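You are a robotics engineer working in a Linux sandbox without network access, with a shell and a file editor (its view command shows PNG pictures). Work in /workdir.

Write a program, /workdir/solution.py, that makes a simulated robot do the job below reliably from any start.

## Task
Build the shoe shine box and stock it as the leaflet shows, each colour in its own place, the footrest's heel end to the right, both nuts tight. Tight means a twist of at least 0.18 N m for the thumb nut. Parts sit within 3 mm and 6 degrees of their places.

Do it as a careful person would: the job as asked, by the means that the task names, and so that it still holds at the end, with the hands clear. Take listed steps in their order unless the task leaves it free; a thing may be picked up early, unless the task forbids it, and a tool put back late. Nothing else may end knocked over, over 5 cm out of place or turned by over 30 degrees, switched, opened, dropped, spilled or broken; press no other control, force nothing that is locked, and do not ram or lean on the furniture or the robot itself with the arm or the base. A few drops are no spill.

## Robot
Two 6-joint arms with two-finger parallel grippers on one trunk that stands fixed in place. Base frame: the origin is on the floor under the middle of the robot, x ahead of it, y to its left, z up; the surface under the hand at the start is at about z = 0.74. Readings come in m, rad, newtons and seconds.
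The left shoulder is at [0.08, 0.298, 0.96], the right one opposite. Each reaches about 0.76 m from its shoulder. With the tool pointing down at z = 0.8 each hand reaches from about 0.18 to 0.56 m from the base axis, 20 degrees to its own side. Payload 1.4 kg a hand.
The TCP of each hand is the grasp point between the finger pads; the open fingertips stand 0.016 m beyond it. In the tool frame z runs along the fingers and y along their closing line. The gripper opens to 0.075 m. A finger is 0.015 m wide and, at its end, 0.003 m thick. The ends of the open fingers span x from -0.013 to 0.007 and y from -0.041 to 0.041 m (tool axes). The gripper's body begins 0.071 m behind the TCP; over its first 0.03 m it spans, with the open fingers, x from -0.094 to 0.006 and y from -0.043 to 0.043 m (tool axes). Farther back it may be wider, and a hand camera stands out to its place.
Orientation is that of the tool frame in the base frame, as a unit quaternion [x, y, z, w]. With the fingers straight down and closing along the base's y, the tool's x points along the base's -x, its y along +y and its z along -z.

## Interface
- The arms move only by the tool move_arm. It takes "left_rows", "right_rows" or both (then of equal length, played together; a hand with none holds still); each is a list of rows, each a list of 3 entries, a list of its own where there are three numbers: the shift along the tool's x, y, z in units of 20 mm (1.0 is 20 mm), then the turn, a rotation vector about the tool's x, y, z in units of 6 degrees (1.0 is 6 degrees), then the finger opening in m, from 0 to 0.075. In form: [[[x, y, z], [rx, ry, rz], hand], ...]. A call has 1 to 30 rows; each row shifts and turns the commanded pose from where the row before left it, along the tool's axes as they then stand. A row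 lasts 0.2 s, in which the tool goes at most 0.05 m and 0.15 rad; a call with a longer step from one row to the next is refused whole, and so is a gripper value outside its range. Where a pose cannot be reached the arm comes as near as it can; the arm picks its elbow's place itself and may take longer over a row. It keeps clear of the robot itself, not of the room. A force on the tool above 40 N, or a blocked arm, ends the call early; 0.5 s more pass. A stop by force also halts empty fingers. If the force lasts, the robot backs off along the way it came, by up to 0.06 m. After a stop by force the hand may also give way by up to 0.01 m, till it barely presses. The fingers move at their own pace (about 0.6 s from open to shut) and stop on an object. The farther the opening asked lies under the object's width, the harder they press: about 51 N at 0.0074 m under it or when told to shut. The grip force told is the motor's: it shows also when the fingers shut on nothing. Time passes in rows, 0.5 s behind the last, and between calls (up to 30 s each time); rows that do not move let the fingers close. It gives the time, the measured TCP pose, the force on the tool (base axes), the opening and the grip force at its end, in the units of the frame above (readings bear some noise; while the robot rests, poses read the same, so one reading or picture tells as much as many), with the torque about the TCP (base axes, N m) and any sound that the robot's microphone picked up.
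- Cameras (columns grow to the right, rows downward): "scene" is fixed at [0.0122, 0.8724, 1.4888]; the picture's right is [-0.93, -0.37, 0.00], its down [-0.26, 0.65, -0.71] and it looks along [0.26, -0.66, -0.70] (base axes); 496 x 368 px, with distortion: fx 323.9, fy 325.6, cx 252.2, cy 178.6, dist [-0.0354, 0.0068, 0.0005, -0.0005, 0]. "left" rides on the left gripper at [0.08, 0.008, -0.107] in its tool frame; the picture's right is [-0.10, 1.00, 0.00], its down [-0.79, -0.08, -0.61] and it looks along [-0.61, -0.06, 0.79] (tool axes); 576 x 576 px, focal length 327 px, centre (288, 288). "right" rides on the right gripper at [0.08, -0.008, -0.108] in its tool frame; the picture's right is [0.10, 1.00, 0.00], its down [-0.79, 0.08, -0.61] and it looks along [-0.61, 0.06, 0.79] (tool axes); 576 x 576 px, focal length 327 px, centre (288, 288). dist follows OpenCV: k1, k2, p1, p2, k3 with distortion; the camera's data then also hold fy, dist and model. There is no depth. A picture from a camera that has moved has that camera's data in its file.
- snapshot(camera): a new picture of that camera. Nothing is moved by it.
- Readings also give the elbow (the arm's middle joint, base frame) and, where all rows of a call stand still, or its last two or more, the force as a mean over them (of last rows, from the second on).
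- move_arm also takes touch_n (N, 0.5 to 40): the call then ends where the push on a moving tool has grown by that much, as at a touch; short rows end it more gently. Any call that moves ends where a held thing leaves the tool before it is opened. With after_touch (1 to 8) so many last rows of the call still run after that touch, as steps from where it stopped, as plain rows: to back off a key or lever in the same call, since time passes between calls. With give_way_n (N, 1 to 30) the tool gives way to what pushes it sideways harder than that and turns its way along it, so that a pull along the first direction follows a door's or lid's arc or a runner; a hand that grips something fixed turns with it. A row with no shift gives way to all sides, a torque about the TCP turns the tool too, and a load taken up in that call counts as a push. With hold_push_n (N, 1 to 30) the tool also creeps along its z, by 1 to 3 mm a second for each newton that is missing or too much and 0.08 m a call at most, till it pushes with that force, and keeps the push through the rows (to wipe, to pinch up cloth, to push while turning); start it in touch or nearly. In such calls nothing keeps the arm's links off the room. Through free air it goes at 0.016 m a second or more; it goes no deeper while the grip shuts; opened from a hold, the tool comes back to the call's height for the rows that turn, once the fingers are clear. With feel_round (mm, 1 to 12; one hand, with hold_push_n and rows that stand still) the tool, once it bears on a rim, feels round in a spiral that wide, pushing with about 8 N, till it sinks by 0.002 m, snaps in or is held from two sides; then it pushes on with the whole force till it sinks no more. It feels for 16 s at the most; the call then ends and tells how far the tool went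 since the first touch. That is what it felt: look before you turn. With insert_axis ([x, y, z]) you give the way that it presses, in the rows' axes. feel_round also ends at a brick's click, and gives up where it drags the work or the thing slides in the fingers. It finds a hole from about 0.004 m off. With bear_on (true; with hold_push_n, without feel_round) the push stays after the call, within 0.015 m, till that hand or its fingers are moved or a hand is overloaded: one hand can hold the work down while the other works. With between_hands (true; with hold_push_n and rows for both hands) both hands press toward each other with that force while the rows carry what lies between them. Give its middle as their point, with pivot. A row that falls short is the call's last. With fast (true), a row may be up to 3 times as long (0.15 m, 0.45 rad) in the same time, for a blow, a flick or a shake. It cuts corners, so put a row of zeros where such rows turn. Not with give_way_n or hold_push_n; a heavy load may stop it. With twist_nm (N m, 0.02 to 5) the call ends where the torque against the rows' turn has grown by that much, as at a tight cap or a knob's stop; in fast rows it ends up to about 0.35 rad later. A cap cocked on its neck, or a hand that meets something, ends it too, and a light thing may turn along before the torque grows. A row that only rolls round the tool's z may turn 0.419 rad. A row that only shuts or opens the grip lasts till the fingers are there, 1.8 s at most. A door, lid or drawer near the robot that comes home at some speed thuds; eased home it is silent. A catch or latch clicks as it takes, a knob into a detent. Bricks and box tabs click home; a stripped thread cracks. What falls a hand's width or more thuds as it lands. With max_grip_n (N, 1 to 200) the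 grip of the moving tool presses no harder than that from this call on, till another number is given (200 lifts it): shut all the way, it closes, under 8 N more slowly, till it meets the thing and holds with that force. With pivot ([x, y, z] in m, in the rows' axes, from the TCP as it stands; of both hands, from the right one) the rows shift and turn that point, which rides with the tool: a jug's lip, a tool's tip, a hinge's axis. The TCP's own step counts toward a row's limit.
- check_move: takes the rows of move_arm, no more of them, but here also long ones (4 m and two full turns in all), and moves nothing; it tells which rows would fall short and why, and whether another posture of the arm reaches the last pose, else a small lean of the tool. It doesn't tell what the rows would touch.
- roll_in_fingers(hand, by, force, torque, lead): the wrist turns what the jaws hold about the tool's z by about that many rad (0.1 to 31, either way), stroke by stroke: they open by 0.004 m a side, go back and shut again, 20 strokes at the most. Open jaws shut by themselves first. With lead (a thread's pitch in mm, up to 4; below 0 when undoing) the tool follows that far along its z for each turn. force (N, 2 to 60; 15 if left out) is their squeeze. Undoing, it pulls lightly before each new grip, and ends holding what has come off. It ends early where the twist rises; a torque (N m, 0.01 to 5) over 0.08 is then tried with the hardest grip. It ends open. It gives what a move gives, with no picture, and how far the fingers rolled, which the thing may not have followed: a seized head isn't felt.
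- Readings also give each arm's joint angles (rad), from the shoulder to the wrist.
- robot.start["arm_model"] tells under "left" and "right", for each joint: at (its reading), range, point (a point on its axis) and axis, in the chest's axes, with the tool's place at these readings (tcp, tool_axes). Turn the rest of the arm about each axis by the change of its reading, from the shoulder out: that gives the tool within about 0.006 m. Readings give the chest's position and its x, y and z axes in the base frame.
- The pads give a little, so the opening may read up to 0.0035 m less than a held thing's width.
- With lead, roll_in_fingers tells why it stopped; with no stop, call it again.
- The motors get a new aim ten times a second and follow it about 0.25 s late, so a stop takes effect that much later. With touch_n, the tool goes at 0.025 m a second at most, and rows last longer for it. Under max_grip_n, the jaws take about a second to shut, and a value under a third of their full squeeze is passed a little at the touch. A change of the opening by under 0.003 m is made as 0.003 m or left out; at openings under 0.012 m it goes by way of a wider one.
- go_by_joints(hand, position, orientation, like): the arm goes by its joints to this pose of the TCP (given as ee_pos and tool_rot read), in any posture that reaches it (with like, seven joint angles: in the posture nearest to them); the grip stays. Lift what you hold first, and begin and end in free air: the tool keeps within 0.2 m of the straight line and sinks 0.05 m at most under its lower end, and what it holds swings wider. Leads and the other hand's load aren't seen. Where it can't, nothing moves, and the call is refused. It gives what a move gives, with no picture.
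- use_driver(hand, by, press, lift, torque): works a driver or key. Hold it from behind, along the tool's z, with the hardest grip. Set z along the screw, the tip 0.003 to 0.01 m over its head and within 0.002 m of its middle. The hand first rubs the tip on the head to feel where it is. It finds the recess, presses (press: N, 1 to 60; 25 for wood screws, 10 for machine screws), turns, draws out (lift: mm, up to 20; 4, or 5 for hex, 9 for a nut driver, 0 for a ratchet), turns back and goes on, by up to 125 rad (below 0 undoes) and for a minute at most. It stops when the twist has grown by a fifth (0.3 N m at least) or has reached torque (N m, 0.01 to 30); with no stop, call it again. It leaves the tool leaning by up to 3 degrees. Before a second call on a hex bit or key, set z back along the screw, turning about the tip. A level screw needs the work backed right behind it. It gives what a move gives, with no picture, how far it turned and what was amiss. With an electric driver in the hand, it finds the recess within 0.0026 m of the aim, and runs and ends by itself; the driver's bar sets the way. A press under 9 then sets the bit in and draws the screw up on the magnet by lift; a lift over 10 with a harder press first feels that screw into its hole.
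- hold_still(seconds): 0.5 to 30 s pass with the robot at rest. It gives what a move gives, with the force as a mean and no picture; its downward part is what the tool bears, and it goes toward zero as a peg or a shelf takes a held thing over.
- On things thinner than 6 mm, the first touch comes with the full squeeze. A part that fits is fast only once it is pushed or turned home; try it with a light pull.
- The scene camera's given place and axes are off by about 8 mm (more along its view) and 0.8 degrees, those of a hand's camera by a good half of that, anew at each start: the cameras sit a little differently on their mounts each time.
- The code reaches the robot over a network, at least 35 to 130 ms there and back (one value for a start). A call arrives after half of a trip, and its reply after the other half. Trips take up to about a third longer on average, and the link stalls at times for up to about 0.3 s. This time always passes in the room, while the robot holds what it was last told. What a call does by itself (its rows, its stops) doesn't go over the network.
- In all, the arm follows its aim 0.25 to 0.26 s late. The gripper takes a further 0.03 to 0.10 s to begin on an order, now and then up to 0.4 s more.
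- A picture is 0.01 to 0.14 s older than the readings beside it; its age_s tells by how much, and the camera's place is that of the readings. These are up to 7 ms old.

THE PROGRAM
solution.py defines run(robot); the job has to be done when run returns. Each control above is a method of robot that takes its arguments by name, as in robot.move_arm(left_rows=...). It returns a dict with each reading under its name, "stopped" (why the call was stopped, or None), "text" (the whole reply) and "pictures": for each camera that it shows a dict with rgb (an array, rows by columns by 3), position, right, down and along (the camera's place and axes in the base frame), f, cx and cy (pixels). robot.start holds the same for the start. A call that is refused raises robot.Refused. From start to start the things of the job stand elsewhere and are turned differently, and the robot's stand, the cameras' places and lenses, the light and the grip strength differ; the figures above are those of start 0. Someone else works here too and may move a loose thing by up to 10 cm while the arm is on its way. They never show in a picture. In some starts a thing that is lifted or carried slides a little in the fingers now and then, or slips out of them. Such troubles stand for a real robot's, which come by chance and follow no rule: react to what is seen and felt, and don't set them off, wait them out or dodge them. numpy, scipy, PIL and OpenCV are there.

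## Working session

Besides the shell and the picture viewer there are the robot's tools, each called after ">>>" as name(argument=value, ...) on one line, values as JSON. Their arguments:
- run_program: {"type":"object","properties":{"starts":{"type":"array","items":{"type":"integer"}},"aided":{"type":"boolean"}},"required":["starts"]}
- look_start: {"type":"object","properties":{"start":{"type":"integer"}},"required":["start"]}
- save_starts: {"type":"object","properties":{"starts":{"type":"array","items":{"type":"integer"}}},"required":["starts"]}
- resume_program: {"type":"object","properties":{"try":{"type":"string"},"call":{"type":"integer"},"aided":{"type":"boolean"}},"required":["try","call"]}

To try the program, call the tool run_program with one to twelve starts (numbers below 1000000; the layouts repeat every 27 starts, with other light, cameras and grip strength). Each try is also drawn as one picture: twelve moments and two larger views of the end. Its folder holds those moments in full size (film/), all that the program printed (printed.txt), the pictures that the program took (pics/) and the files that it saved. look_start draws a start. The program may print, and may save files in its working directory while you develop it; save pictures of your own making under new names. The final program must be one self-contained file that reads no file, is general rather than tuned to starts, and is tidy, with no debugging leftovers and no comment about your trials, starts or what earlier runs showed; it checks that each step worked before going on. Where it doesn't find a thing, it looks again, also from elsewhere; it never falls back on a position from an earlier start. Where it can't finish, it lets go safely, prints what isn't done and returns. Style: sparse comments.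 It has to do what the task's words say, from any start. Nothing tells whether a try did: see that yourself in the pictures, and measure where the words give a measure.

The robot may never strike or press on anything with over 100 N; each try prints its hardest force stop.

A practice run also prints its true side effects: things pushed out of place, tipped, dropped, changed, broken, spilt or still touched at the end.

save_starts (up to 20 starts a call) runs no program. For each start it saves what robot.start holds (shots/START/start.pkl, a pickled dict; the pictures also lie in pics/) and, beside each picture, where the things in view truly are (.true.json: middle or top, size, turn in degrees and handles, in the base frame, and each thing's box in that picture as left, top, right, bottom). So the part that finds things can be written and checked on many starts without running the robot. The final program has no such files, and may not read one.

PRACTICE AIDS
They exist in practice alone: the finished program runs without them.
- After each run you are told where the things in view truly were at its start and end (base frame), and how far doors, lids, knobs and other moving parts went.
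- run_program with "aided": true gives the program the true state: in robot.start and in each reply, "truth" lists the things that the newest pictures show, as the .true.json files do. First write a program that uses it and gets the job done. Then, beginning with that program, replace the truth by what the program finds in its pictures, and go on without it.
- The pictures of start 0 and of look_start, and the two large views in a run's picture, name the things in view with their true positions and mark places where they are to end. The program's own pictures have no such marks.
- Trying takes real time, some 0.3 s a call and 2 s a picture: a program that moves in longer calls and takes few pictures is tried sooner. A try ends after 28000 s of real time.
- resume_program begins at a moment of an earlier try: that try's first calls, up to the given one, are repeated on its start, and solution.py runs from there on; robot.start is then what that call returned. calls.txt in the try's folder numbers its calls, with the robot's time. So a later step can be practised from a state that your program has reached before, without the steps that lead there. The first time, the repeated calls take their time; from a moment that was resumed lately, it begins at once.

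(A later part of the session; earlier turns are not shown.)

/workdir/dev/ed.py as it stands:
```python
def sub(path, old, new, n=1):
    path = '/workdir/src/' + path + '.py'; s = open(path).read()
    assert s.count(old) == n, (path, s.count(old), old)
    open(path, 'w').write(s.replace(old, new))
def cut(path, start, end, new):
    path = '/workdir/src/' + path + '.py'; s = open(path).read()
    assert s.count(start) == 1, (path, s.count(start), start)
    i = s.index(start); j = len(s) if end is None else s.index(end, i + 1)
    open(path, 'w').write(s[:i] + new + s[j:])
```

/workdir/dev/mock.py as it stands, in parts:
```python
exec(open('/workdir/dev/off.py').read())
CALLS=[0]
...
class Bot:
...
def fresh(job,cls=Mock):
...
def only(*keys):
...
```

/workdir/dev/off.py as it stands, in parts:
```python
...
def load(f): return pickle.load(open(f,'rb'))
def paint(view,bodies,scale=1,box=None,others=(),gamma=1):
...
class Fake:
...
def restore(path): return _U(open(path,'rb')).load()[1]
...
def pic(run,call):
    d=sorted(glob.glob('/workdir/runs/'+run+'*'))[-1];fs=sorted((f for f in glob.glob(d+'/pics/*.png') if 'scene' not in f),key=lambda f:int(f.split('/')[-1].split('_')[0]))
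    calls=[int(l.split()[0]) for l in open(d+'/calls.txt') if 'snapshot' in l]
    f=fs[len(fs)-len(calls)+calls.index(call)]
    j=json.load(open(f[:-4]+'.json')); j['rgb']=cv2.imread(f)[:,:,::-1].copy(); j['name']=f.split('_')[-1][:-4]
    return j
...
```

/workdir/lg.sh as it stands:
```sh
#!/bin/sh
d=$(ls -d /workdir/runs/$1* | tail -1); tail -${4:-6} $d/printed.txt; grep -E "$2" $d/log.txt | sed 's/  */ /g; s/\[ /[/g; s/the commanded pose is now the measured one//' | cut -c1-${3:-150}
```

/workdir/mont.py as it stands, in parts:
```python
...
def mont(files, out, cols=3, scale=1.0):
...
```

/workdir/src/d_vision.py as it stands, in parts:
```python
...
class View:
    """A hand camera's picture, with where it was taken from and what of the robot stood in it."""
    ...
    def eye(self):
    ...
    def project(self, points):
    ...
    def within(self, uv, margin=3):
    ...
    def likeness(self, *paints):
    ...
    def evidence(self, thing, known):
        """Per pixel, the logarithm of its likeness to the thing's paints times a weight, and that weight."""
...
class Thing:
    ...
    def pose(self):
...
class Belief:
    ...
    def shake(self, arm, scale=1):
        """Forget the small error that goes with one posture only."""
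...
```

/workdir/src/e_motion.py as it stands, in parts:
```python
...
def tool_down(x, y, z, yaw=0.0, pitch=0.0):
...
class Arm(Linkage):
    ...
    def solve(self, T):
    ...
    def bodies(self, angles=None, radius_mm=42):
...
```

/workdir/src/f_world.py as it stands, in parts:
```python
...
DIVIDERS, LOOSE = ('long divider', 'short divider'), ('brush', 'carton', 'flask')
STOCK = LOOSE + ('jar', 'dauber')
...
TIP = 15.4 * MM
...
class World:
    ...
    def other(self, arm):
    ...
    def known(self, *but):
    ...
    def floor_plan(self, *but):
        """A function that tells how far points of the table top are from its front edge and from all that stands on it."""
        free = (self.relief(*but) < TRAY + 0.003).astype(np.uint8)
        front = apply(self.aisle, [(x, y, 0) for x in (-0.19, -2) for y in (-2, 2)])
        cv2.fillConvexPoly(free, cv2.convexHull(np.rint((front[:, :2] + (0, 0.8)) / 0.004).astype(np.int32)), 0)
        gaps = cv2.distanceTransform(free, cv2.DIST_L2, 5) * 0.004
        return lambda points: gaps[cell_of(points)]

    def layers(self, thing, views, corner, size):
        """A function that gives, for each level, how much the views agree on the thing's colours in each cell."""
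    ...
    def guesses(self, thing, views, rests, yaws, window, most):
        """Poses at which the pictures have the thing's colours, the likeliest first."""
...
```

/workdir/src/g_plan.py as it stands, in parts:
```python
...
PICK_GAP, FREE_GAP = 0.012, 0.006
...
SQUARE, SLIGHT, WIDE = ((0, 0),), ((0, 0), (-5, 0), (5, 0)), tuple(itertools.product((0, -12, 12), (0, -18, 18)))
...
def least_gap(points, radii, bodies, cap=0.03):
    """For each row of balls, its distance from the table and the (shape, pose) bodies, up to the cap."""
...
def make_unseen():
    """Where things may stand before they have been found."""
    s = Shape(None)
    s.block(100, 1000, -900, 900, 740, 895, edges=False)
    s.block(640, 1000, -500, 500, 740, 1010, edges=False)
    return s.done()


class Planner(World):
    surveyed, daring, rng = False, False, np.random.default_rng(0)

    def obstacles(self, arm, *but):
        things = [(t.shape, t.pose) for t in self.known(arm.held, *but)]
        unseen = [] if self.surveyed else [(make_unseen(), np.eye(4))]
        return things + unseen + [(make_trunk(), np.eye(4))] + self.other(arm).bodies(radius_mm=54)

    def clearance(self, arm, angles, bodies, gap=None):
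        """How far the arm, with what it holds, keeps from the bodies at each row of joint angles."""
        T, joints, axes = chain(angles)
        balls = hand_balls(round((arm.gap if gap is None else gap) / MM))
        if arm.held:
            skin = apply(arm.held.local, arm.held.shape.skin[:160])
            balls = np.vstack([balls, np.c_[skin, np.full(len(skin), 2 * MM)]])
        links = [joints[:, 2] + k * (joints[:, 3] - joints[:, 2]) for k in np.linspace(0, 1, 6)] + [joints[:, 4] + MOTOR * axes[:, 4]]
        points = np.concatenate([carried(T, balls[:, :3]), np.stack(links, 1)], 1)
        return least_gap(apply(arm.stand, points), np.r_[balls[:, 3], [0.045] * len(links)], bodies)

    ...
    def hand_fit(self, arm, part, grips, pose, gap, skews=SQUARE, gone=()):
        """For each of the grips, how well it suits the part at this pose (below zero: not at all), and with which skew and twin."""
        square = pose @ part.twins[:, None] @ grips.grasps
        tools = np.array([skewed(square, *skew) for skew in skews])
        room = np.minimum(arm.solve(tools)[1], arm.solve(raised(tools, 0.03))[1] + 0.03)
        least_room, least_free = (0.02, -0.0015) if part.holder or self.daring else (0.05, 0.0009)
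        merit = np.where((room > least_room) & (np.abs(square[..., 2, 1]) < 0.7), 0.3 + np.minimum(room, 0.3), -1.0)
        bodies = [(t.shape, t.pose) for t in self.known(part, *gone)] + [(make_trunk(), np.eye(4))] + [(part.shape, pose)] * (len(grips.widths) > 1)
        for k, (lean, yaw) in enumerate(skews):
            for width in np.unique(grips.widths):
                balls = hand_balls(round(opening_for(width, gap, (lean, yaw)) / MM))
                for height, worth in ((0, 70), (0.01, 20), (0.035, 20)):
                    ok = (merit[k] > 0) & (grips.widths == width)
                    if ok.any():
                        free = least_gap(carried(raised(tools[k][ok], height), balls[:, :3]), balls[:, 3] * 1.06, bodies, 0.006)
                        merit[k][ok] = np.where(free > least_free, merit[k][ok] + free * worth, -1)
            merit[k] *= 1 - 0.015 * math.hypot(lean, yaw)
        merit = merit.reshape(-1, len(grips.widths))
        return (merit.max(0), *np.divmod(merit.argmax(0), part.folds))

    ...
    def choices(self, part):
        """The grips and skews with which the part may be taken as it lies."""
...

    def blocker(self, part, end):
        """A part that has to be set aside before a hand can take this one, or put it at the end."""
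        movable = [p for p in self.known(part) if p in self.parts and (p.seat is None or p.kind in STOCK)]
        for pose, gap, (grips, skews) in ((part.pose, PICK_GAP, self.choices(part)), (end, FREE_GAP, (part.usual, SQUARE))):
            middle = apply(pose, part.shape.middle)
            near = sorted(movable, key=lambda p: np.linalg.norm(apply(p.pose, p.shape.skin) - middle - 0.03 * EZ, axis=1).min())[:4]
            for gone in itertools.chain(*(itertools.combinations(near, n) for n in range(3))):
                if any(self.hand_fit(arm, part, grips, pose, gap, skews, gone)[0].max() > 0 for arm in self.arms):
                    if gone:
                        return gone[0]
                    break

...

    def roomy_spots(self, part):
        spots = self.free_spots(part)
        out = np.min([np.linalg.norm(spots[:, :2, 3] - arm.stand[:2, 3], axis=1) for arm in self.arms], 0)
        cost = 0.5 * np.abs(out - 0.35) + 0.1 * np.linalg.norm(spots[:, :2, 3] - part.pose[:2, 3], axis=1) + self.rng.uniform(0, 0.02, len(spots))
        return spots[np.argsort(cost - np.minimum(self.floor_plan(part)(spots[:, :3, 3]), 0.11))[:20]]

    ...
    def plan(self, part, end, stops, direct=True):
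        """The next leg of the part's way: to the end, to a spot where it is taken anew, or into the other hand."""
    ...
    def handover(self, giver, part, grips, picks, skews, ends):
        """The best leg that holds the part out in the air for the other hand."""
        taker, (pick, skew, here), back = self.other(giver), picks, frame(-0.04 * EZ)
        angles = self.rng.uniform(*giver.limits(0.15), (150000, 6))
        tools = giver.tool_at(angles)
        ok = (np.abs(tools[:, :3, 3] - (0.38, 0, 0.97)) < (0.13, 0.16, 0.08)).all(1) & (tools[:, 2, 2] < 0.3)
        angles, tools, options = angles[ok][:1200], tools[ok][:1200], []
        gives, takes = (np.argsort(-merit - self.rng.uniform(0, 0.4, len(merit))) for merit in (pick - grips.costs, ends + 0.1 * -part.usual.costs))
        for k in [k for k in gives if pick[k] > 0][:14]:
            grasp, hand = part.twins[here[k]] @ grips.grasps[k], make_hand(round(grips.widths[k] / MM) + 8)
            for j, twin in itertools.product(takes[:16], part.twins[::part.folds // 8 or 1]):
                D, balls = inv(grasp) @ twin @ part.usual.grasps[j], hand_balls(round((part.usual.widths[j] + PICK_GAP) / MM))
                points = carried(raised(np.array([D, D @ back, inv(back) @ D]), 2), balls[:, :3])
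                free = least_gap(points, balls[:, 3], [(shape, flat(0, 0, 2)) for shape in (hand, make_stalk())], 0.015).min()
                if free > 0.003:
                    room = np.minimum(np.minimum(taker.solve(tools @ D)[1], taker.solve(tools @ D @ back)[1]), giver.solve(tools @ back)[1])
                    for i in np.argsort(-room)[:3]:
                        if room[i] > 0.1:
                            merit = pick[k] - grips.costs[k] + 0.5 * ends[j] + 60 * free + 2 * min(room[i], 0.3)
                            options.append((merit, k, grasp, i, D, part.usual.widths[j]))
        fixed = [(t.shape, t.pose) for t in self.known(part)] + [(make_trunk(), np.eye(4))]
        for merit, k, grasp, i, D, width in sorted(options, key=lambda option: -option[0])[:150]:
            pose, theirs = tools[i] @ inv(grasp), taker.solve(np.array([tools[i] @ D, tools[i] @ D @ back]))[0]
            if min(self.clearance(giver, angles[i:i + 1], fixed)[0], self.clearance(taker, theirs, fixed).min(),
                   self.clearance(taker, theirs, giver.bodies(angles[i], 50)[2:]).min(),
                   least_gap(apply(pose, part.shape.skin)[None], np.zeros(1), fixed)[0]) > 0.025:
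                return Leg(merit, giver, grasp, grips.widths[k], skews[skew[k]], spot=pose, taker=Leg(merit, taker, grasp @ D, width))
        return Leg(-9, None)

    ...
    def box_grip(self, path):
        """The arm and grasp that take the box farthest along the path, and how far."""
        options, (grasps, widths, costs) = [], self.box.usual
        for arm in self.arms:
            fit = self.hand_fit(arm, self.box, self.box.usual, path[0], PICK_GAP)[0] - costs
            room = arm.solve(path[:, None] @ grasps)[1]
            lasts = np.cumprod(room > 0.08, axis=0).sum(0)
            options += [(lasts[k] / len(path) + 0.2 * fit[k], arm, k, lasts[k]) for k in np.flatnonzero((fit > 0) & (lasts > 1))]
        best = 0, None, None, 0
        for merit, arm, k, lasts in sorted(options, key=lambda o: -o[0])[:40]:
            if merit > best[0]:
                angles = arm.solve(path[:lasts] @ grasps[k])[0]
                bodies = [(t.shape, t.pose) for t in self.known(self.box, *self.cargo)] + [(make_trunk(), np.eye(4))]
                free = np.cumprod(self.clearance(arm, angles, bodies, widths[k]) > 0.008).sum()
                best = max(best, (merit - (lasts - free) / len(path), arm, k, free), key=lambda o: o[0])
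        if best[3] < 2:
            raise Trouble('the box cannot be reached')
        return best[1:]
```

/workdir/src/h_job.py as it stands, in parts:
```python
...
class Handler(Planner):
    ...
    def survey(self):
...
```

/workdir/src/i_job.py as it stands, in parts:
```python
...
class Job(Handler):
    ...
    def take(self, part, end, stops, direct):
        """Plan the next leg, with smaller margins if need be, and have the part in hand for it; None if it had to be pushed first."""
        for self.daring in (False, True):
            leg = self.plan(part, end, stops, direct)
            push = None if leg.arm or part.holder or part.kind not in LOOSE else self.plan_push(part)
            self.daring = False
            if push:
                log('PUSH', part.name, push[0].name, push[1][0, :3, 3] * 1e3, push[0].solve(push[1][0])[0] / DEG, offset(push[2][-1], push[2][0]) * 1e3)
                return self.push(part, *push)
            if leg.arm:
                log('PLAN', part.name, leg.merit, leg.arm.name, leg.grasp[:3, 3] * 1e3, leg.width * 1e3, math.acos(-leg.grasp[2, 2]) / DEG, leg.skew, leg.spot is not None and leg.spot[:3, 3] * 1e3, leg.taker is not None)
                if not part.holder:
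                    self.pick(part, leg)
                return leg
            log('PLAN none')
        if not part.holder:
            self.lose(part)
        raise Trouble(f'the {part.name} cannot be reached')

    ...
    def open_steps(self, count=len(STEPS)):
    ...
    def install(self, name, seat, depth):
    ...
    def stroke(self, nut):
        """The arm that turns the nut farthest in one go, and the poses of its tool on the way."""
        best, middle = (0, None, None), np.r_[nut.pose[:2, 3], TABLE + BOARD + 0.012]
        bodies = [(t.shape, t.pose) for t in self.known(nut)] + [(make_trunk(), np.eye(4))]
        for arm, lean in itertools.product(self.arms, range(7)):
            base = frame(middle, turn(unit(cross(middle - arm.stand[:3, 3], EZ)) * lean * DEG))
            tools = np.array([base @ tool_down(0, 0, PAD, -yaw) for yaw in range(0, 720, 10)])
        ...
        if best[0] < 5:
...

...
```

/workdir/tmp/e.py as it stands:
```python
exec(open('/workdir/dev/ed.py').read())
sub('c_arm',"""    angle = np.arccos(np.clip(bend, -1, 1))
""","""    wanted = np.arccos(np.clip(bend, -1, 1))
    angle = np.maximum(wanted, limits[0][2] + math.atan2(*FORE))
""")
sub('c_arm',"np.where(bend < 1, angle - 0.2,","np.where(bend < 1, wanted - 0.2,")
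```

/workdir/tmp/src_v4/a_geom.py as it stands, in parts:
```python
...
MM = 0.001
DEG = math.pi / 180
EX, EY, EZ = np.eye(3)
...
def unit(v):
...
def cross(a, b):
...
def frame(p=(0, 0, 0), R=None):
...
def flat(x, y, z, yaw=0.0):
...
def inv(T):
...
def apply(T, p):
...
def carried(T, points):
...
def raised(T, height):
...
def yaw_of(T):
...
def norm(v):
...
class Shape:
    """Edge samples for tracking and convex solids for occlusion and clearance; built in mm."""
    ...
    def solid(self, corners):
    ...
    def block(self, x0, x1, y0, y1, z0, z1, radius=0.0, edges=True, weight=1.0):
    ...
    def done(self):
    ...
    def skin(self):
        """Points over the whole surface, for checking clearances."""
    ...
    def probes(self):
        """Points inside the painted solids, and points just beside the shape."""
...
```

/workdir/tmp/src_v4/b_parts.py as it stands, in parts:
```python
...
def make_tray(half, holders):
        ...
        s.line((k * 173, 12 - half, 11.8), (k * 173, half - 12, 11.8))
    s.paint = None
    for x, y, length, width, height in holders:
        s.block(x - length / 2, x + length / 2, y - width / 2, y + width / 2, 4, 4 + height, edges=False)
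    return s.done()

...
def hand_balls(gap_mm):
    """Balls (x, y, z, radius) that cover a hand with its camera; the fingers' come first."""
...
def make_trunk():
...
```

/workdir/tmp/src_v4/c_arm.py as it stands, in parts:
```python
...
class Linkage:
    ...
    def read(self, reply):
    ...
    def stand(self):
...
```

View /workdir/tmp/a.png

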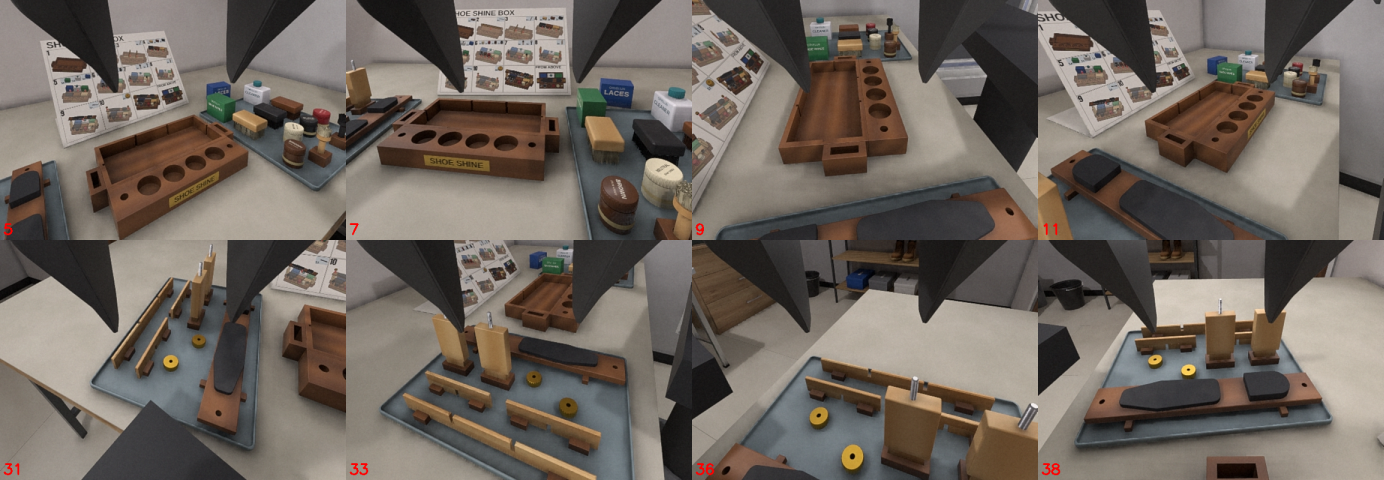

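```bash
cd /workdir && python3 tmp/e.py; cat > dev/replay.py <<'EOF'
exec(open('/workdir/dev/mock.py').read())
class Out(Exception): pass
class Replay(Job):
    def travel(s,*a,**k): pass
    def park(s,*a): pass
    def lookout(s,*a): pass
    def call(s,*a,**k): return {}
    def picture(s,arm,strained=False):
        c,name,arms,things,P=pickle.load(s.f)
        if name!=arm.name or s.count>=16: raise Out
        for a,r in zip(s.arms,arms): a.q,a.slack,_,a.gap,a.opening=r
        s.count+=1; s.belief.shake(arm,1)
        return View(arm,pic(s.run,c),[(sh,T,-6*MM) for sh,T in s.other(arm).bodies()])
    def find_parts(s,views):
        s.views=views; raise Out
def surveyed(run):
    d=sorted(glob.glob('/workdir/runs/'+run+'*'))[0]; n=int(d.split('start')[-1])
    r=Fake(load(f'/workdir/shots/{n%27 if n>39 else n}/start.pkl')); r.Refused=Bot.Refused
    job=Replay(r); job.run=d.split('/')[-1]+'/../'+d.split('/')[-1]+'/.'; job.f=open(d+'/states.pk','rb'); job.count=0
    job.run=run
    with suppress(Out): job.survey()
    return job,job.views
EOF
python3 - <<'EOF'
s=open('/workdir/dev/off.py').read()
s=s.replace("sorted(glob.glob('/workdir/runs/'+run+'*'))[-1]","sorted(glob.glob('/workdir/runs/'+run+'*'))[0]")
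open('/workdir/dev/off.py','w').write(s)
EOF
sed -i 's/| tail -1)/| head -1)/' lg.sh; sed -i "s/'\*'))\[-1\]/'*'))[0]/" vp.py
cat > tmp/t.py <<'EOF'
exec(open('/workdir/dev/replay.py').read())
only()
job,views=surveyed('026_start11')
up=job.parts[11];print(up.name,[v.fitted for v in views],job.left.white,job.right.white)
ims=[]
for v in views[12:]:
    ims.append(paint(v,[(t.shape,t.pose) for t in job.known()]+[(up.shape,flat(x,y,.746,107*DEG)) for x,y in ((.383,.517),(.464,.542))])[176:])
for v in views[12:]:
    ims.append(cv2.cvtColor((255*v.likeness(*up.paints)).astype(np.uint8),cv2.COLOR_GRAY2BGR)[::-1,::-1][176:].copy())
mont(ims,'/workdir/tmp/a.png',4,.6)
print(up.shape.probes[0]*1e3,up.shape.probes[1]*1e3)
EOF
export OMP_NUM_THREADS=1 OPENBLAS_NUM_THREADS=1; time timeout 300 python3 tmp/t.py; sed -n 1,150p src/d_vision.py
```

```text
upright [True, True, True, True, True, True, True, True, True, True, True, True, True, True, True, True] [0.34 0.3  0.28] [0.35 0.32 0.29]
[[ -4.31 -20.63 106.29]
 [  2.76  16.2    3.6 ]
 [  2.15 -10.31  52.31]
 [  4.31  20.63 106.29]
 [ -2.76 -16.2    3.6 ]
 [ -4.31  20.63  34.31]
 [  2.76 -16.2   26.4 ]
 [ -2.15  10.31  88.29]
 [  2.15 -10.31  88.29]
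 [  0.     0.    70.3 ]
 [ -2.15  10.31  52.31]
 [  0.     0.    15.  ]
 [ -4.31 -20.63  34.31]
 [  2.76  16.2   26.4 ]
 [ -1.38  -8.1    9.3 ]
 [ -1.38  -8.1   20.7 ]
 [ -1.38   8.1    9.3 ]
 [ -1.38   8.1   20.7 ]
 [ -4.31  20.63 106.29]
 [  4.31 -20.63  34.31]
 [  4.31 -20.63 106.29]
 [  4.31  20.63  34.31]
 [ -2.76 -16.2   26.4 ]
 [ -2.76  16.2    3.6 ]
 [ -2.76  16.2   26.4 ]
 [  2.76 -16.2    3.6 ]] [[  4.31  32.63 106.29]
 [ -2.76 -28.2    3.6 ]
 [  4.31  32.63  34.31]
 [ -4.31 -32.63 106.29]
 [ 12.     0.    70.3 ]
 [-14.76  16.2    3.6 ]
 [ 16.31 -20.63  34.31]
 [-14.15  10.31  88.29]
 [-14.15  10.31  52.31]
 [-16.31 -20.63  34.31]
 [ 14.76  16.2    3.6 ]
 [ 10.62  -8.1    9.3 ]
 [ 16.31 -20.63 106.29]
 [-13.38  -8.1    9.3 ]
 [-14.76  16.2   26.4 ]
 [ 14.76  16.2   26.4 ]
 [-12.     0.    70.3 ]
 [ 14.15 -10.31  52.31]
 [ 14.15 -10.31  88.29]
 [-16.31  20.63 106.29]]


# ---------------------------------------------------------------- pictures

LINEAR = ((np.arange(256) / 255) ** 2.2).astype(np.float32)
BINS, ROWS = 8, 400

# Colours as logarithms, relative to the table's: brightness, red over blue, and green over both.
PAINTS = {'table': (-0.1, 0.04, 0.02), 'tray': (-1.1, -0.44, 0.03), 'walnut': (-1.8, 1.06, -0.1), 'beech': (-1.05, 1.08, 0.12),
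          'brass': (-1.2, 2.03, 0.6), 'black': (-2.5, -0.14, -0.04), 'chestnut': (-1.8, 1.31, -0.12), 'mocha': (-1.6, 0.75, -0.11),
          'oxblood': (-1.55, 1.56, -0.92), 'cream': (0.2, 0.2, 0.07), 'white': (-0.25, -0.21, -0.05), 'teal': (-1.35, -1.56, 0.55),
          'green': (-1.9, -0.49, 0.9), 'blue': (-1.9, -1.62, -0.22), 'bristle': (-1.2, 0.45, 0.09)}
TONES = np.array([[1 / 3, 1, -0.5], [1 / 3, 0, 1], [1 / 3, -1, -0.5]], np.float32)
TONE_LOW, TONE_STEP, TONE_COUNT = np.array([-4.2, -2.6, -1.5]), np.array([0.3, 0.05, 0.025]), (20, 112, 120)


def bell(x, width):
    return np.exp(-0.5 * (x / width) ** 2) / width


@cache
def paint_density(paint):
    """How often a paint shows in each cell of colour, given shade and gloss."""
    cells = TONE_LOW + (np.indices(TONE_COUNT).reshape(3, -1).T + 0.5) * TONE_STEP
    bright, *hue = PAINTS[paint]
    full, way = norm(hue), unit(hue)
    along, across = cells[:, 1:] @ way, cells[:, 1:] @ (-way[1], way[0])
    faded = sum(w * bell(along - k * full, 0.07 + 0.11 * full) for k, w in ((0.35, 0.08), (0.7, 0.22), (1.1, 0.7)))
    return (bell(cells[:, 0] - bright, 0.85) * bell(across, 0.035 + 0.035 * full) * faded).astype(np.float32)


@cache
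def paint_table(paint):
    """For each cell of colour, the chance that it is this paint rather than the background."""
    rivals = sum(paint_density(p) * (0.5 if p in ('table', 'tray') else 0.06) for p in PAINTS if p != paint)
    return paint_density(paint) / (paint_density(paint) + rivals + 0.2)


def table_colour(views):
    pixels = np.vstack([v.light[4::8, 4::8].reshape(-1, 3) for v in views])
    pale = pixels[pixels.min(1) > 0.5 * pixels.max(1)]
    return np.median(pale[pale.sum(1) > np.median(pale.sum(1))], axis=0)


class View:
    """A hand camera's picture, with where it was taken from and what of the robot stood in it."""

    def __init__(self, arm, picture, far_arm):
        self.arm, self.rgb = arm, np.asarray(picture['rgb'])[:ROWS]
        self.f, self.centre = picture['f'], np.array([picture['cx'], picture['cy']]) - 0.5
        self.size = np.array(self.rgb.shape[1::-1])
        self.light = cv2.GaussianBlur(LINEAR[self.rgb], (0, 0), 0.7)
        self.q, self.slack, self.gap = arm.q, arm.slack, arm.gap
        self.far_arm, self.fitted = far_arm, False
        self.refresh()

    def refresh(self):
        self.tool = self.arm.pose
        self.pose = self.tool @ self.arm.lens

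    def robot(self, hand=True):
        return [(make_hand(round(self.gap / MM)), self.tool, -1.2 * MM)] * hand + self.far_arm + [(make_trunk(), np.eye(4), 0)]

    @property
    def eye(self):
        return self.pose[:3, 3]

    def project(self, points):
        x = (points - self.eye) @ self.pose[:3, :3]
        z = x[..., 2:]
        return np.where(z > 0.03, x[..., :2] / np.maximum(z, 0.03) * self.f + self.centre, -999.0)

    def rays(self, uv):
        return np.concatenate([(uv - self.centre) / self.f, np.ones_like(uv[..., :1])], -1) @ self.pose[:3, :3].T

    def within(self, uv, margin=3):
        return ((uv > margin) & (uv < self.size - 1 - margin)).all(-1)

    def sees(self, points, bodies, margin=3):
        """Which points are in the picture and behind neither the robot nor the (shape, pose, shrink) bodies."""
        ok = self.within(self.project(points), margin)
        for shape, pose, shrink in bodies:
            if ok.any():
                back = inv(pose)
                ok[ok] = ~shape.hides(apply(back, self.eye), apply(back, points[ok]), shrink)
        return ok

    def flow(self, points, origin):
        """Pixel motion (n, 2, 6) of the points for a nudge about origin."""
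        R = self.pose[:3, :3]
        x = (points - self.eye) @ R
        D = (R.T[None, :2] - (x[:, :2] / x[:, 2:])[:, :, None] * R.T[2]) * (self.f / x[:, 2])[:, None, None]
        return np.concatenate([D, cross((points - origin)[:, None], D)], 2)

    def normals(self, points, tangents):
        step = self.project(points + tangents * 1e-4) - self.project(points)
        return unit(step[..., ::-1] * (1, -1))

    @cached_property
    def edge_distance(self):
        """For each direction of edge, every pixel's distance to the nearest such edge, in quarter pixels."""
        image = cv2.GaussianBlur(self.light, (0, 0), 0.7) ** 0.45 * 255
        gx, gy = cv2.Sobel(image, cv2.CV_32F, 1, 0), cv2.Sobel(image, cv2.CV_32F, 0, 1)
        best = (gx * gx + gy * gy).argmax(2)[..., None]
        gx, gy = (np.take_along_axis(g, best, 2)[..., 0] for g in (gx, gy))
        edge = cv2.Canny(gx.astype(np.int16), gy.astype(np.int16), 14, 28, L2gradient=True) > 0
        way = np.arctan2(gy, gx) * (BINS / math.pi)
        maps = [cv2.distanceTransform((~(edge & (np.abs(wrap(way - k, BINS)) < 0.95))).astype(np.uint8), cv2.DIST_L2, 3)
                for k in range(BINS)]
        return (np.minimum(maps, 63.75) * 4).astype(np.uint8)

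    def closeness(self, uv, normals, spread):
        """From 0 to 1, how near each pixel is to an edge that runs across its normal."""
        way = np.rint(np.arctan2(normals[..., 1], normals[..., 0]) * (BINS / math.pi)).astype(int) % BINS
        u, v = (np.clip(uv[..., k] + 0.5, 0, self.size[k] - 1).astype(int) for k in (0, 1))
        return np.exp(-0.5 * (np.arange(256) / 4 / spread) ** 2).astype(np.float32)[self.edge_distance[way, v, u]]

    def edges_near(self, uv, normals, reach):
        """The offset along each normal of the likeliest edge within reach, and how clear it is."""
        s = np.arange(-reach - 1, reach + 1.01, 0.5)
        along = normals[:, ::-1] * (1, -1)
        grid = (uv[:, None, None] + normals[:, None, None] * s[:, None, None]
                + along[:, None, None] * np.array([[-1.0], [0], [1]])).reshape(len(uv), -1, 2).astype(np.float32)
        line = cv2.remap(self.light, grid, None, cv2.INTER_CUBIC, borderMode=cv2.BORDER_REPLICATE)
        line = line.reshape(len(uv), len(s), 3, 3).mean(2)
        slope = np.linalg.norm(line[:, 2:] - line[:, :-2], axis=2)
        clear = (slope * 116 / (np.maximum(line[:, 1:-1].mean(2), 0) + 0.004) ** 0.55)[:, 1:-1]
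        before, here, after, s = slope[:, :-2], slope[:, 1:-1], slope[:, 2:], s[2:-2]
        merit = np.where((here >= before) & (here > after), np.sqrt(clear) * np.exp(-0.5 * (s / (0.6 * reach)) ** 2), 0)
        at = np.arange(len(uv)), merit.argmax(1)
        bend = np.minimum(before[at] - 2 * here[at] + after[at], -1e-9)
        shift = s[at[1]] + np.clip(0.25 * (before[at] - after[at]) / bend, -0.3, 0.3)
        return shift, np.where((merit[at] > 0) & (clear[at] > 3), np.minimum(clear[at] / 12, 1), 0)

    @cached_property
    def cells(self):
        cell = ((np.log(self.light / self.arm.white + 0.015) @ TONES - TONE_LOW) / TONE_STEP).astype(np.int32)
        return np.ravel_multi_index(cell.transpose(2, 0, 1), TONE_COUNT, mode='clip').astype(np.int32)

    def likeness(self, *paints):
        return np.max([paint_table(p) for p in paints], axis=0)[self.cells]

    @cached_property
    def open_air(self):
        """Where the picture shows the table top and what stands on it."""
        rays = self.rays(np.indices(self.size // 4).T * 4 + 1.5).reshape(-1, 3)
        ends = self.eye + rays * ((TABLE - self.eye[2]) / np.minimum(rays[:, 2:], -0.15))
        free = self.sees(ends, self.robot(), 0) & (rays[:, 2] < -0.15)
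        free = cv2.erode(free.reshape(self.size[::-1] // 4).astype(np.float32), np.ones((3, 3)))
        return cv2.resize(free, tuple(self.size.tolist()))
real	0m5.489s
user	0m5.219s
sys	0m0.166s
```

View /workdir/tmp/a.png

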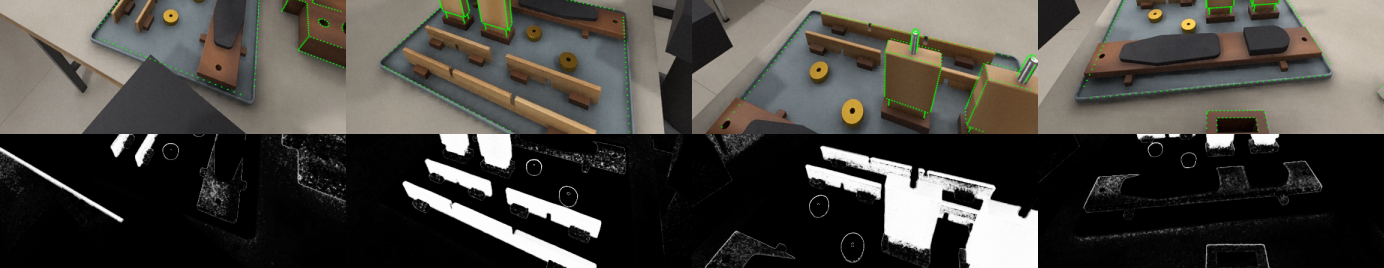

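```bash
cd /workdir && sed -n 84,96p src/b_parts.py; cat > tmp/e.py <<'EOF'
exec(open('/workdir/dev/ed.py').read())
sub('g_plan',"""    s.block(640, 1000, -500, 500, 740, 1010, edges=False)
    return s.done()
""","""    s.block(640, 1000, -500, 500, 740, 1010, edges=False)
    s.solid([(x, y, z) for x, y in ((-200, -720), (1000, -390), (1000, -1200), (-200, -1200)) for z in (740, 1700)])
    return s.done()


@cache
def make_fence():
    \"\"\"What lies beyond the right end of the table, in the aisle's frame.\"\"\"
    s = Shape(None)
    s.block(-1000, 1000, -1400, -750, 0, 1000, edges=False)
    return s.done()
""")
cut('g_plan',"    def obstacles(self","    def clearance","""    def solids(self, *but):
        fence = [(make_fence(), self.aisle)] if self.surveyed else []
        return [(t.shape, t.pose) for t in self.known(*but)] + [(make_trunk(), np.eye(4))] + fence

    def obstacles(self, arm, *but):
        unseen = [] if self.surveyed else [(make_unseen(), np.eye(4))]
        return self.solids(arm.held, *but) + unseen + self.other(arm).bodies(radius_mm=54)

""")
sub('g_plan',"[(t.shape, t.pose) for t in self.known(part, *gone)] + [(make_trunk(), np.eye(4))]","self.solids(part, *gone)")
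sub('g_plan',"fixed = [(t.shape, t.pose) for t in self.known(part)] + [(make_trunk(), np.eye(4))]","fixed = self.solids(part)")
sub('g_plan',"""                bodies = [(t.shape, t.pose) for t in self.known(self.box, *self.cargo)] + [(make_trunk(), np.eye(4))]
                free = np.cumprod(self.clearance(arm, angles, bodies, widths[k]) > 0.008).sum()""","""                free = np.cumprod(self.clearance(arm, angles, self.solids(self.box, *self.cargo), widths[k]) > 0.008).sum()""")
sub('i_job',"[(t.shape, t.pose) for t in self.known(nut)] + [(make_trunk(), np.eye(4))]","self.solids(nut)")
sub('g_plan',"merit[k] *= 1 - 0.015 * math.hypot(lean, yaw)","merit[k] *= 1 - 0.012 * math.hypot(lean, yaw) - 0.001 * (lean ** 2 + yaw ** 2)")
cut('g_plan',"    def blocker(self","    def roomy_spots",'''    def ease(self, part, pose, gone=()):
        """How well a hand can take the part at this pose; below zero: not at all."""
        grips, skews = self.choices(part)
        return max(self.hand_fit(arm, part, grips, pose, PICK_GAP, skews, gone)[0].max() for arm in self.arms)

    def blocker(self, part, end):
        """A part that has to be set aside before a hand can take or push this one, or put it at the end."""
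        movable = [p for p in self.known(part) if p in self.parts and (p.seat is None or p.kind in STOCK)]

        def fewest(pose, works):
            middle = apply(pose, part.shape.middle)
            near = sorted(movable, key=lambda p: np.linalg.norm(apply(p.pose, p.shape.skin) - middle - 0.03 * EZ, axis=1).min())[:4]
            return next((gone for n in range(3) for gone in itertools.combinations(near, n) if works(gone)), None)

        gone = fewest(part.pose, lambda gone: self.ease(part, part.pose, gone) > 0)
        if gone is None:
            gone = fewest(part.pose, lambda gone: self.plan_push(part, gone))
        gone = gone or fewest(end, lambda gone: any(self.hand_fit(arm, part, part.usual, end, FREE_GAP, SQUARE, gone)[0].max() > 0 for arm in self.arms))
        return gone[0] if gone else None

    def swings(self, part):
        """Ways to swing a block by a square push near the end of a side: its poses, the spots pushed and the way they face."""
        centre, half = apply(part.pose, part.shape.middle), (part.shape.hi - part.shape.lo) / 2
        sides = (part.pose[:3, :3] * half).T[np.argsort(np.abs(part.pose[2, :3]))[:2]] * (1, 1, 0)
        for (a, b), i, j in itertools.product((sides, sides[::-1]), (1, -1), (1, -1)):
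            face, lever = i * a, j * (b - 0.01 * unit(b))
            pivot = frame(centre - lever * (a @ a + b @ b) / (lever @ lever))
            step = np.sign(cross(face, lever)[2]) * 0.01 / norm(centre + lever - pivot[:3, 3])
            moves = np.array([pivot @ flat(0, 0, 0, k * step) @ inv(pivot) for k in range(-1, 14)])
            for n in range(5, 16, 2):
                yield moves[:n] @ part.pose, carried(moves[:n], (centre + face + lever)[None])[:, 0], moves[:n, :3, :3] @ unit(face)

    def pusher(self, arm, part, bodies, poses, spots, faces):
        """Poses of the shut tool that keep its tip on the spots, and their merit (below zero: none will do)."""
        balls, floor = hand_balls(0), apply(part.pose, part.shape.skin)[:, 2].min()
        tips, rest = balls[balls[:, 2] > 0.012], balls[:, 2] < 0.008
        heading = math.atan2(*(spots[0] - arm.stand[:3, 3])[1::-1]) / DEG
        options = np.array(list(itertools.product((0.02, 0.028, 0.036, 0.044), range(-40, 41, 10), (0, 20, 35, 45, 55, 62, 68, 75), (0, -45, 45, -80, 80))))
        tools = np.array([[tool_down(0, 0, floor + up, heading + yaw, tilt) @ flat(0, 0, -TIP, roll * DEG)] * len(spots)
                          for up, yaw, tilt, roll in options])
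        proud = ((tips[:, :3] - TIP * EZ) @ np.swapaxes(tools[:, 0, :3, :3], 1, 2) @ -faces.T + tips[:, 3:]).max(1)
        tools[..., :2, 3] += (spots + proud[..., None] * faces)[..., :2]
        room = np.minimum(arm.solve(tools)[1].min(1), arm.solve(raised(tools[:, 0], 0.03))[1] + 0.03)
        tipping = options[:, 0] / ((spots[1] - apply(part.pose, part.shape.middle)) @ faces[1])
        free = np.where((room > 0.04) & (tipping < 1.6), 0.004, -1)
        for k in range(0, len(spots), 2):
            if (ok := free > 0).any():
                points = carried(tools[ok, k], balls[:, :3])
                free[ok] = np.min([free[ok], least_gap(points, balls[:, 3], bodies, 0.008) - 0.004,
                                   least_gap(points[:, rest], balls[rest, 3], [(part.shape, poses[k])], 0.004) + 0.0005], 0)
        merit = np.where(free > 0, 1 + np.minimum(room, 0.25) + 60 * free - 0.5 * tipping - 0.001 * np.abs(options[:, 3]), -1)
        return merit.max(), tools[merit.argmax()]

    def plan_push(self, part, gone=()):
        """The arm, tool poses and part poses of a push that makes an awkward block easier to take; None if there is none."""
        if part.holder or part.kind not in LOOSE or (now := self.ease(part, part.pose, gone)) > 0.6:
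            return None
        gaps, options = self.floor_plan(part, *gone), []
        for poses, spots, faces in self.swings(part):
            if gaps(carried(poses[2:], part.shape.skin[:60])).min() > 0.006 and (ease := self.ease(part, poses[-1], gone)) > max(now + 0.2, 0):
                for arm in self.arms:
                    merit, tools = self.pusher(arm, part, self.solids(part, *gone), poses, spots, faces)
                    options += [(2 * ease + merit - 0.01 * len(poses), arm, tools, poses[1:])] if merit > 0 else []
        return max(options, key=lambda option: option[0])[1:] if options else None

''')
sub('i_job',"""            leg = self.plan(part, end, stops, direct)
            push = None if leg.arm or part.holder or part.kind not in LOOSE else self.plan_push(part)
""","""            push = self.plan_push(part)
            leg = push or self.plan(part, end, stops, direct)
""")
sub('f_world',"""        front = apply(self.aisle, [(x, y, 0) for x in (-0.19, -2) for y in (-2, 2)])
        cv2.fillConvexPoly(free, cv2.convexHull(np.rint((front[:, :2] + (0, 0.8)) / 0.004).astype(np.int32)), 0)
""","""        for xs, ys in (((-0.19, -2), (-2, 2)), ((-2, 2), (-0.62, -2))):
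            beyond = apply(self.aisle, [(x, y, 0) for x in xs for y in ys])
            cv2.fillConvexPoly(free, cv2.convexHull(np.rint((beyond[:, :2] + (0, 0.8)) / 0.004).astype(np.int32)), 0)
""")
sub('f_world',"from its front edge and","from its edges and")
EOF
python3 tmp/e.py; ls runs/*/states.pk
```

```text
            s.line((x - 3, y, mid), (x + 3, y, mid))
    for x, z in [(x, cut) for x in xs] + [(half, whole), (-half, whole)]:
        s.line((x, -t, z), (x, t, z), weight=2)
    return s.done()


def make_upright():
    s = Shape('beech')
    s.block(-8, 8, -25, 25, 29.3, 111.3, 1.3)
    s.block(-6, 6, -20, 20, 0, 30)
    s.paint, s.step = None, 1.5
    s.rod(0, 0, 111, 136.8, 2.95, ends=(0, 0), weight=0.8)
    s.ring(0, 0, STUD[2] / MM, 2, weight=1.3)
runs/021_start1/states.pk
runs/021_start2/states.pk
runs/021_start4/states.pk
runs/022_start4/states.pk
runs/023_start4/states.pk
runs/024_start0/states.pk
runs/024_start11/states.pk
runs/024_start4/states.pk
runs/024_start5/states.pk
runs/025_start0/states.pk
runs/025_start5/states.pk
runs/026_start0/states.pk
runs/026_start11/states.pk
runs/026_start4/states.pk
```

```bash
cd /workdir && cat > tmp/e.py <<'EOF'
exec(open('/workdir/dev/ed.py').read())
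sub('b_parts',"""    s.block(-6, 6, -20, 20, 0, 30)
    s.paint, s.step = None, 1.5
""","""    s.paint = None
    s.block(-6, 6, -20, 20, 0, 30)
    s.step = 1.5
""")
EOF
python3 tmp/e.py; cat > dev/finder.py <<'EOF'
exec(open('/workdir/dev/replay.py').read())
rows=[]
def log(*a):
    if a[0]=='find': rows.append(a)
_find=Job.find
def find(s,part,*a,**k):
    rows.clear(); ok=_find(s,part,*a,**k)
    ms=[float(r[2].split()[-1]) for r in rows]
    k=int(np.argmax(ms)) if ms else -1
    if not ok or k>0 or ms[k]<.5 or part.kind=='upright' and 0: print('  ',part.name,ok,'rank',k,rows[k][2] if ms else '', np.round(rows[k][3]) if ms else '')
    return ok
Job.find=find
for r in sys.argv[1:]:
    t=time.time(); job,views=surveyed(r); print(r,len(views)); Job.find_parts(job,views); print('   %.0fs'%(time.time()-t))
EOF
export OMP_NUM_THREADS=1 OPENBLAS_NUM_THREADS=1; time timeout 500 python3 dev/finder.py 026_start11 024_start0 024_start4 024_start5 021_start1 021_start2
```

```text
026_start11 16
   footrest True rank 1 0.32 q 0.72 n 1518 tint 0.78 m 0.55 [378. 430. 754.]
   brown jar True rank 0 0.37 q 0.61 n 472 tint 0.63 m 0.40 [373. -67. 745.]
   upright True rank 4 0.25 q 0.39 n 700 tint 0.91 m 0.32 [383. 521. 745.]
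   upright True rank 2 0.26 q 0.39 n 529 tint 0.87 m 0.31 [451. 517. 748.]
   20s
024_start0 16
   footrest True rank 1 0.32 q 0.73 n 1509 tint 0.65 m 0.49 [296. 453. 754.]
   flask True rank 1 0.40 q 0.63 n 584 tint 0.76 m 0.49 [ 550. -185.  744.]
   black jar True rank 0 0.43 q 0.60 n 471 tint 0.79 m 0.48 [ 347. -173.  743.]
   brown jar True rank 0 0.30 q 0.61 n 425 tint 0.76 m 0.44 [289. -31. 744.]
   neutral jar True rank 0 0.28 q 0.60 n 475 tint 0.48 m 0.31 [309. -83. 743.]
   18s
024_start4 16
   flask True rank 1 0.40 q 0.56 n 588 tint 0.78 m 0.44 [ 632. -377.  743.]
   black jar True rank 0 0.42 q 0.62 n 479 tint 0.70 m 0.45 [ 433. -323.  745.]
   brown jar True rank 0 0.26 q 0.70 n 483 tint 0.48 m 0.36 [ 449. -183.  745.]
   neutral jar True rank 1 0.30 q 0.73 n 392 tint 0.41 m 0.34 [ 435. -252.  744.]
   upright True rank 1 0.42 q 0.82 n 670 tint 0.96 m 0.75 [543. 381. 747.]
   nut True rank 1 0.55 q 0.84 n 261 tint 0.89 m 0.76 [462. 382. 746.]
   long divider True rank 1 0.42 q 0.75 n 936 tint 0.75 m 0.59 [514. 477. 746.]
   18s
024_start5 16
   footrest True rank 0 0.38 q 0.62 n 1641 tint 0.76 m 0.48 [421. 244. 754.]
   flask True rank 1 0.38 q 0.63 n 526 tint 0.76 m 0.48 [ 626. -429.  745.]
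   black brush True rank 4 0.37 q 0.65 n 396 tint 0.95 m 0.58 [ 595. -339.  745.]
   black jar True rank 0 0.42 q 0.62 n 469 tint 0.73 m 0.46 [ 422. -400.  745.]
   brown jar True rank 0 0.30 q 0.69 n 481 tint 0.45 m 0.34 [ 407. -260.  745.]
   short divider True rank 1 0.46 q 0.85 n 418 tint 0.89 m 0.75 [471. 385. 747.]
   short divider True rank 1 0.43 q 0.67 n 570 tint 0.93 m 0.61 [323. 357. 746.]
   black dauber True rank 0 0.51 q 0.50 n 151 tint 0.89 m 0.43 [ 358. -423.  746.]
   17s
021_start1 16
   flask True rank 1 0.41 q 0.62 n 570 tint 0.80 m 0.49 [ 553. -376.  744.]
   brown jar True rank 2 0.27 q 0.69 n 421 tint 0.71 m 0.47 [ 284. -166.  745.]
   neutral jar True rank 0 0.41 q 0.73 n 441 tint 0.62 m 0.48 [ 360. -240.  745.]
   14s
021_start2 16
   black jar True rank 0 0.42 q 0.63 n 481 tint 0.67 m 0.44 [ 444. -294.  746.]
   brown jar True rank 0 0.29 q 0.64 n 489 tint 0.65 m 0.41 [ 448. -153.  745.]
   15s
real	1m42.762s
user	1m41.739s
sys	0m0.472s
```

```bash
cd /workdir && cat > tmp/t.py <<'EOF'
exec(open('/workdir/dev/mock.py').read())
only('PLAN','PUSH','TROUBLE','PLAN none')
for r in ('024_start0','024_start11','024_start5','020_start14','019_start7','019_start25'):
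    job=fresh(restore(f'runs/{r}/box.pk'));print(r);t=time.time()
    for step in job.open_steps()[3:9]: job.install(*step)
    print(time.time()-t)
EOF
export OMP_NUM_THREADS=1 OPENBLAS_NUM_THREADS=1; timeout 500 python3 tmp/t.py 2>&1 | grep -v brush | sed 's/  */ /g'
```

```text
024_start0
PUSH blue carton right [674.9 -75.6 784.4] [ 19.1 64.5 -8.1 -25.7 18.9 -90.1] [ 48.6 -4.8 0. -0. 0. -691. ]
PLAN blue carton -1.1 right [-40.4 0. 61.1] 48.0 67.0 (12, -18) [500. 100. 740.] False
PLAN blue carton 2.1 left [ 0. 0. 50.] 48.0 0.0 (0, 0) False False
PLAN flask 1.6 right [-4.6 0. 54.6] 48.0 35.0 (0, 0) False False
PLAN green carton 1.8 right [ 2.9 -0. 49.5] 48.0 21.0 (0, 0) False False
13.0248703956604
024_start11
PLAN green carton 1.6 right [ 4.6 -0. 48.6] 48.0 35.0 (0, 0) [ 440. -360. 740.] False
PUSH blue carton right [675.3 -70.9 766.9] [ 24.5 68. -11.6 -22.6 -30. 98.4] [ 46.4 -15.5 0. 0. 0. -690.9]
PLAN blue carton -0.6 right [-40.1 0. 57.8] 48.0 62.0 (12, 0) [540. 80. 740.] False
PLAN blue carton 1.9 left [ 1. 0. 49.9] 48.0 7.0 (0, 0) False False
PLAN flask 1.4 right [-5.4 0. 53.9] 48.0 42.0 (0, 0) False False
PLAN green carton 1.8 right [ 2.9 -0. 49.5] 48.0 21.0 (0, 0) False False
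13.998464345932007
024_start5
PUSH blue carton right [ 695.1 -247.7 787.4] [ 10.8 72.8 -45.7 30.1 -9.4 -66.1] [ 18.5 -41.6 0. -0. 0. 305.3]
PLAN blue carton -0.3 right [34.1 -0. 61.8] 48.0 62.0 (-12, 0) [540. 60. 740.] False
PLAN blue carton 1.9 left [-1. 0. 49.9] 48.0 7.0 (0, 0) False False
PLAN flask 1.8 right [ 3.8 -0. 55.1] 48.0 28.0 (0, 0) False False
PLAN green carton 1.8 right [ 2.9 -0. 49.5] 48.0 21.0 (0, 0) False False
5.06385612487793
020_start14
PLAN blue carton 1.3 right [ 5.4 -0. 47.9] 48.0 42.0 (0, 0) False False
PLAN flask 1.6 right [ 4.6 -0. 54.6] 48.0 35.0 (0, 0) False False
PLAN green carton -0.2 right [-34.1 0. 57.8] 48.0 62.0 (12, 0) [ 520. -400. 744.] False
PLAN green carton 2.0 right [-1. 0. 49.9] 48.0 7.0 (0, 0) False False
3.6413891315460205
Traceback (most recent call last):
 File "/workdir/tmp/t.py", line 4, in <module>
 job=fresh(restore(f'runs/{r}/box.pk'));print(r);t=time.time()
 ~~~~~~~^^^^^^^^^^^^^^^^^^^^
 File "<string>", line 27, in restore
FileNotFoundError: [Errno 2] No such file or directory: 'runs/019_start7/box.pk'
```

```bash
cd /workdir && cat > tmp/t.py <<'EOF'
exec(open('/workdir/dev/replay.py').read())
only()
job,views=surveyed('026_start11')
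up=job.parts[11]
corner=flat(.2,.35,0);size=(80,70)
layer=job.layers(up,views,corner,size)
ims=[]
for z in (.76,.78,.80,.82,.835,.85):
    im=cv2.resize(np.clip(layer(int(z/.004))[50:-50,50:-50]*300,0,255).astype(np.uint8),None,fx=5,fy=5,interpolation=0);im=cv2.cvtColor(im,8)
    for x,y in ((.383,.517),(.464,.542)):
        cv2.polylines(im,[cv2.convexHull(((apply(flat(x,y,0,107*DEG),up.shape.hulls[0])[:,:2]-(.2,.35))*1000+2).astype(np.int32))],True,(0,0,255))
    ims.append(im)
mont(ims,'/workdir/tmp/a.png',3,1)
for x,y in ((.383,.517),(.464,.542)):
  for k,v in enumerate(views):
    e=v.evidence(up,job.known(up,*job.trays)); uv=v.project(apply(flat(x,y,.746,107*DEG),up.shape.probes[0])); ok=v.within(uv)
    if ok.any(): r=e[uv[ok,1].astype(int),uv[ok,0].astype(int)]; print(k,v.arm.name,ok.sum(),r.sum(0))
for s,T in job.guesses(up,views,[flat(0,0,.745)],np.arange(12)*math.pi/12,(job.aisle,-.19,.42,-.65,.65),9): print(s,T[:2,3]*1e3,yaw_of(T)/DEG)
EOF
export OMP_NUM_THREADS=1 OPENBLAS_NUM_THREADS=1; time timeout 300 python3 tmp/t.py
```

```text
3 left 5 [0.88 5.  ]
6 right 9 [1.58 9.  ]
7 right 13 [0.33 1.89]
12 left 13 [ 0.72 13.  ]
13 left 13 [ 2.27 13.  ]
14 left 13 [ 2.25 13.  ]
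15 left 13 [ 2.19 13.  ]
1 left 12 [ 2.08 12.  ]
4 right 3 [0.41 3.  ]
6 right 9 [0.82 9.  ]
7 right 13 [0. 0.]
12 left 13 [ 0.79 13.  ]
13 left 13 [1.58 9.12]
14 left 10 [ 1.69 10.  ]
15 left 13 [1.38 8.5 ]
0.41151028871536255 [383.56 515.88] 119.72489134148016
0.39750030636787415 [460.94 536.21] 104.72489134148017
0.2886975407600403 [484.87 563.18] 179.72489134148017
0.2733589708805084 [479.26 525.52] 164.72489134148017
0.2618367671966553 [361.68 520.47] 44.724891341480166
0.26002442836761475 [472.96 -60.32] 14.724891341480172
0.25075051188468933 [444.91 557.85] 14.724891341480172
0.2448573112487793 [451.51 513.06] 14.724891341480172
0.2373124063014984 [372.87 497.56] 14.724891341480172
real	0m5.350s
user	0m5.181s
sys	0m0.162s
```

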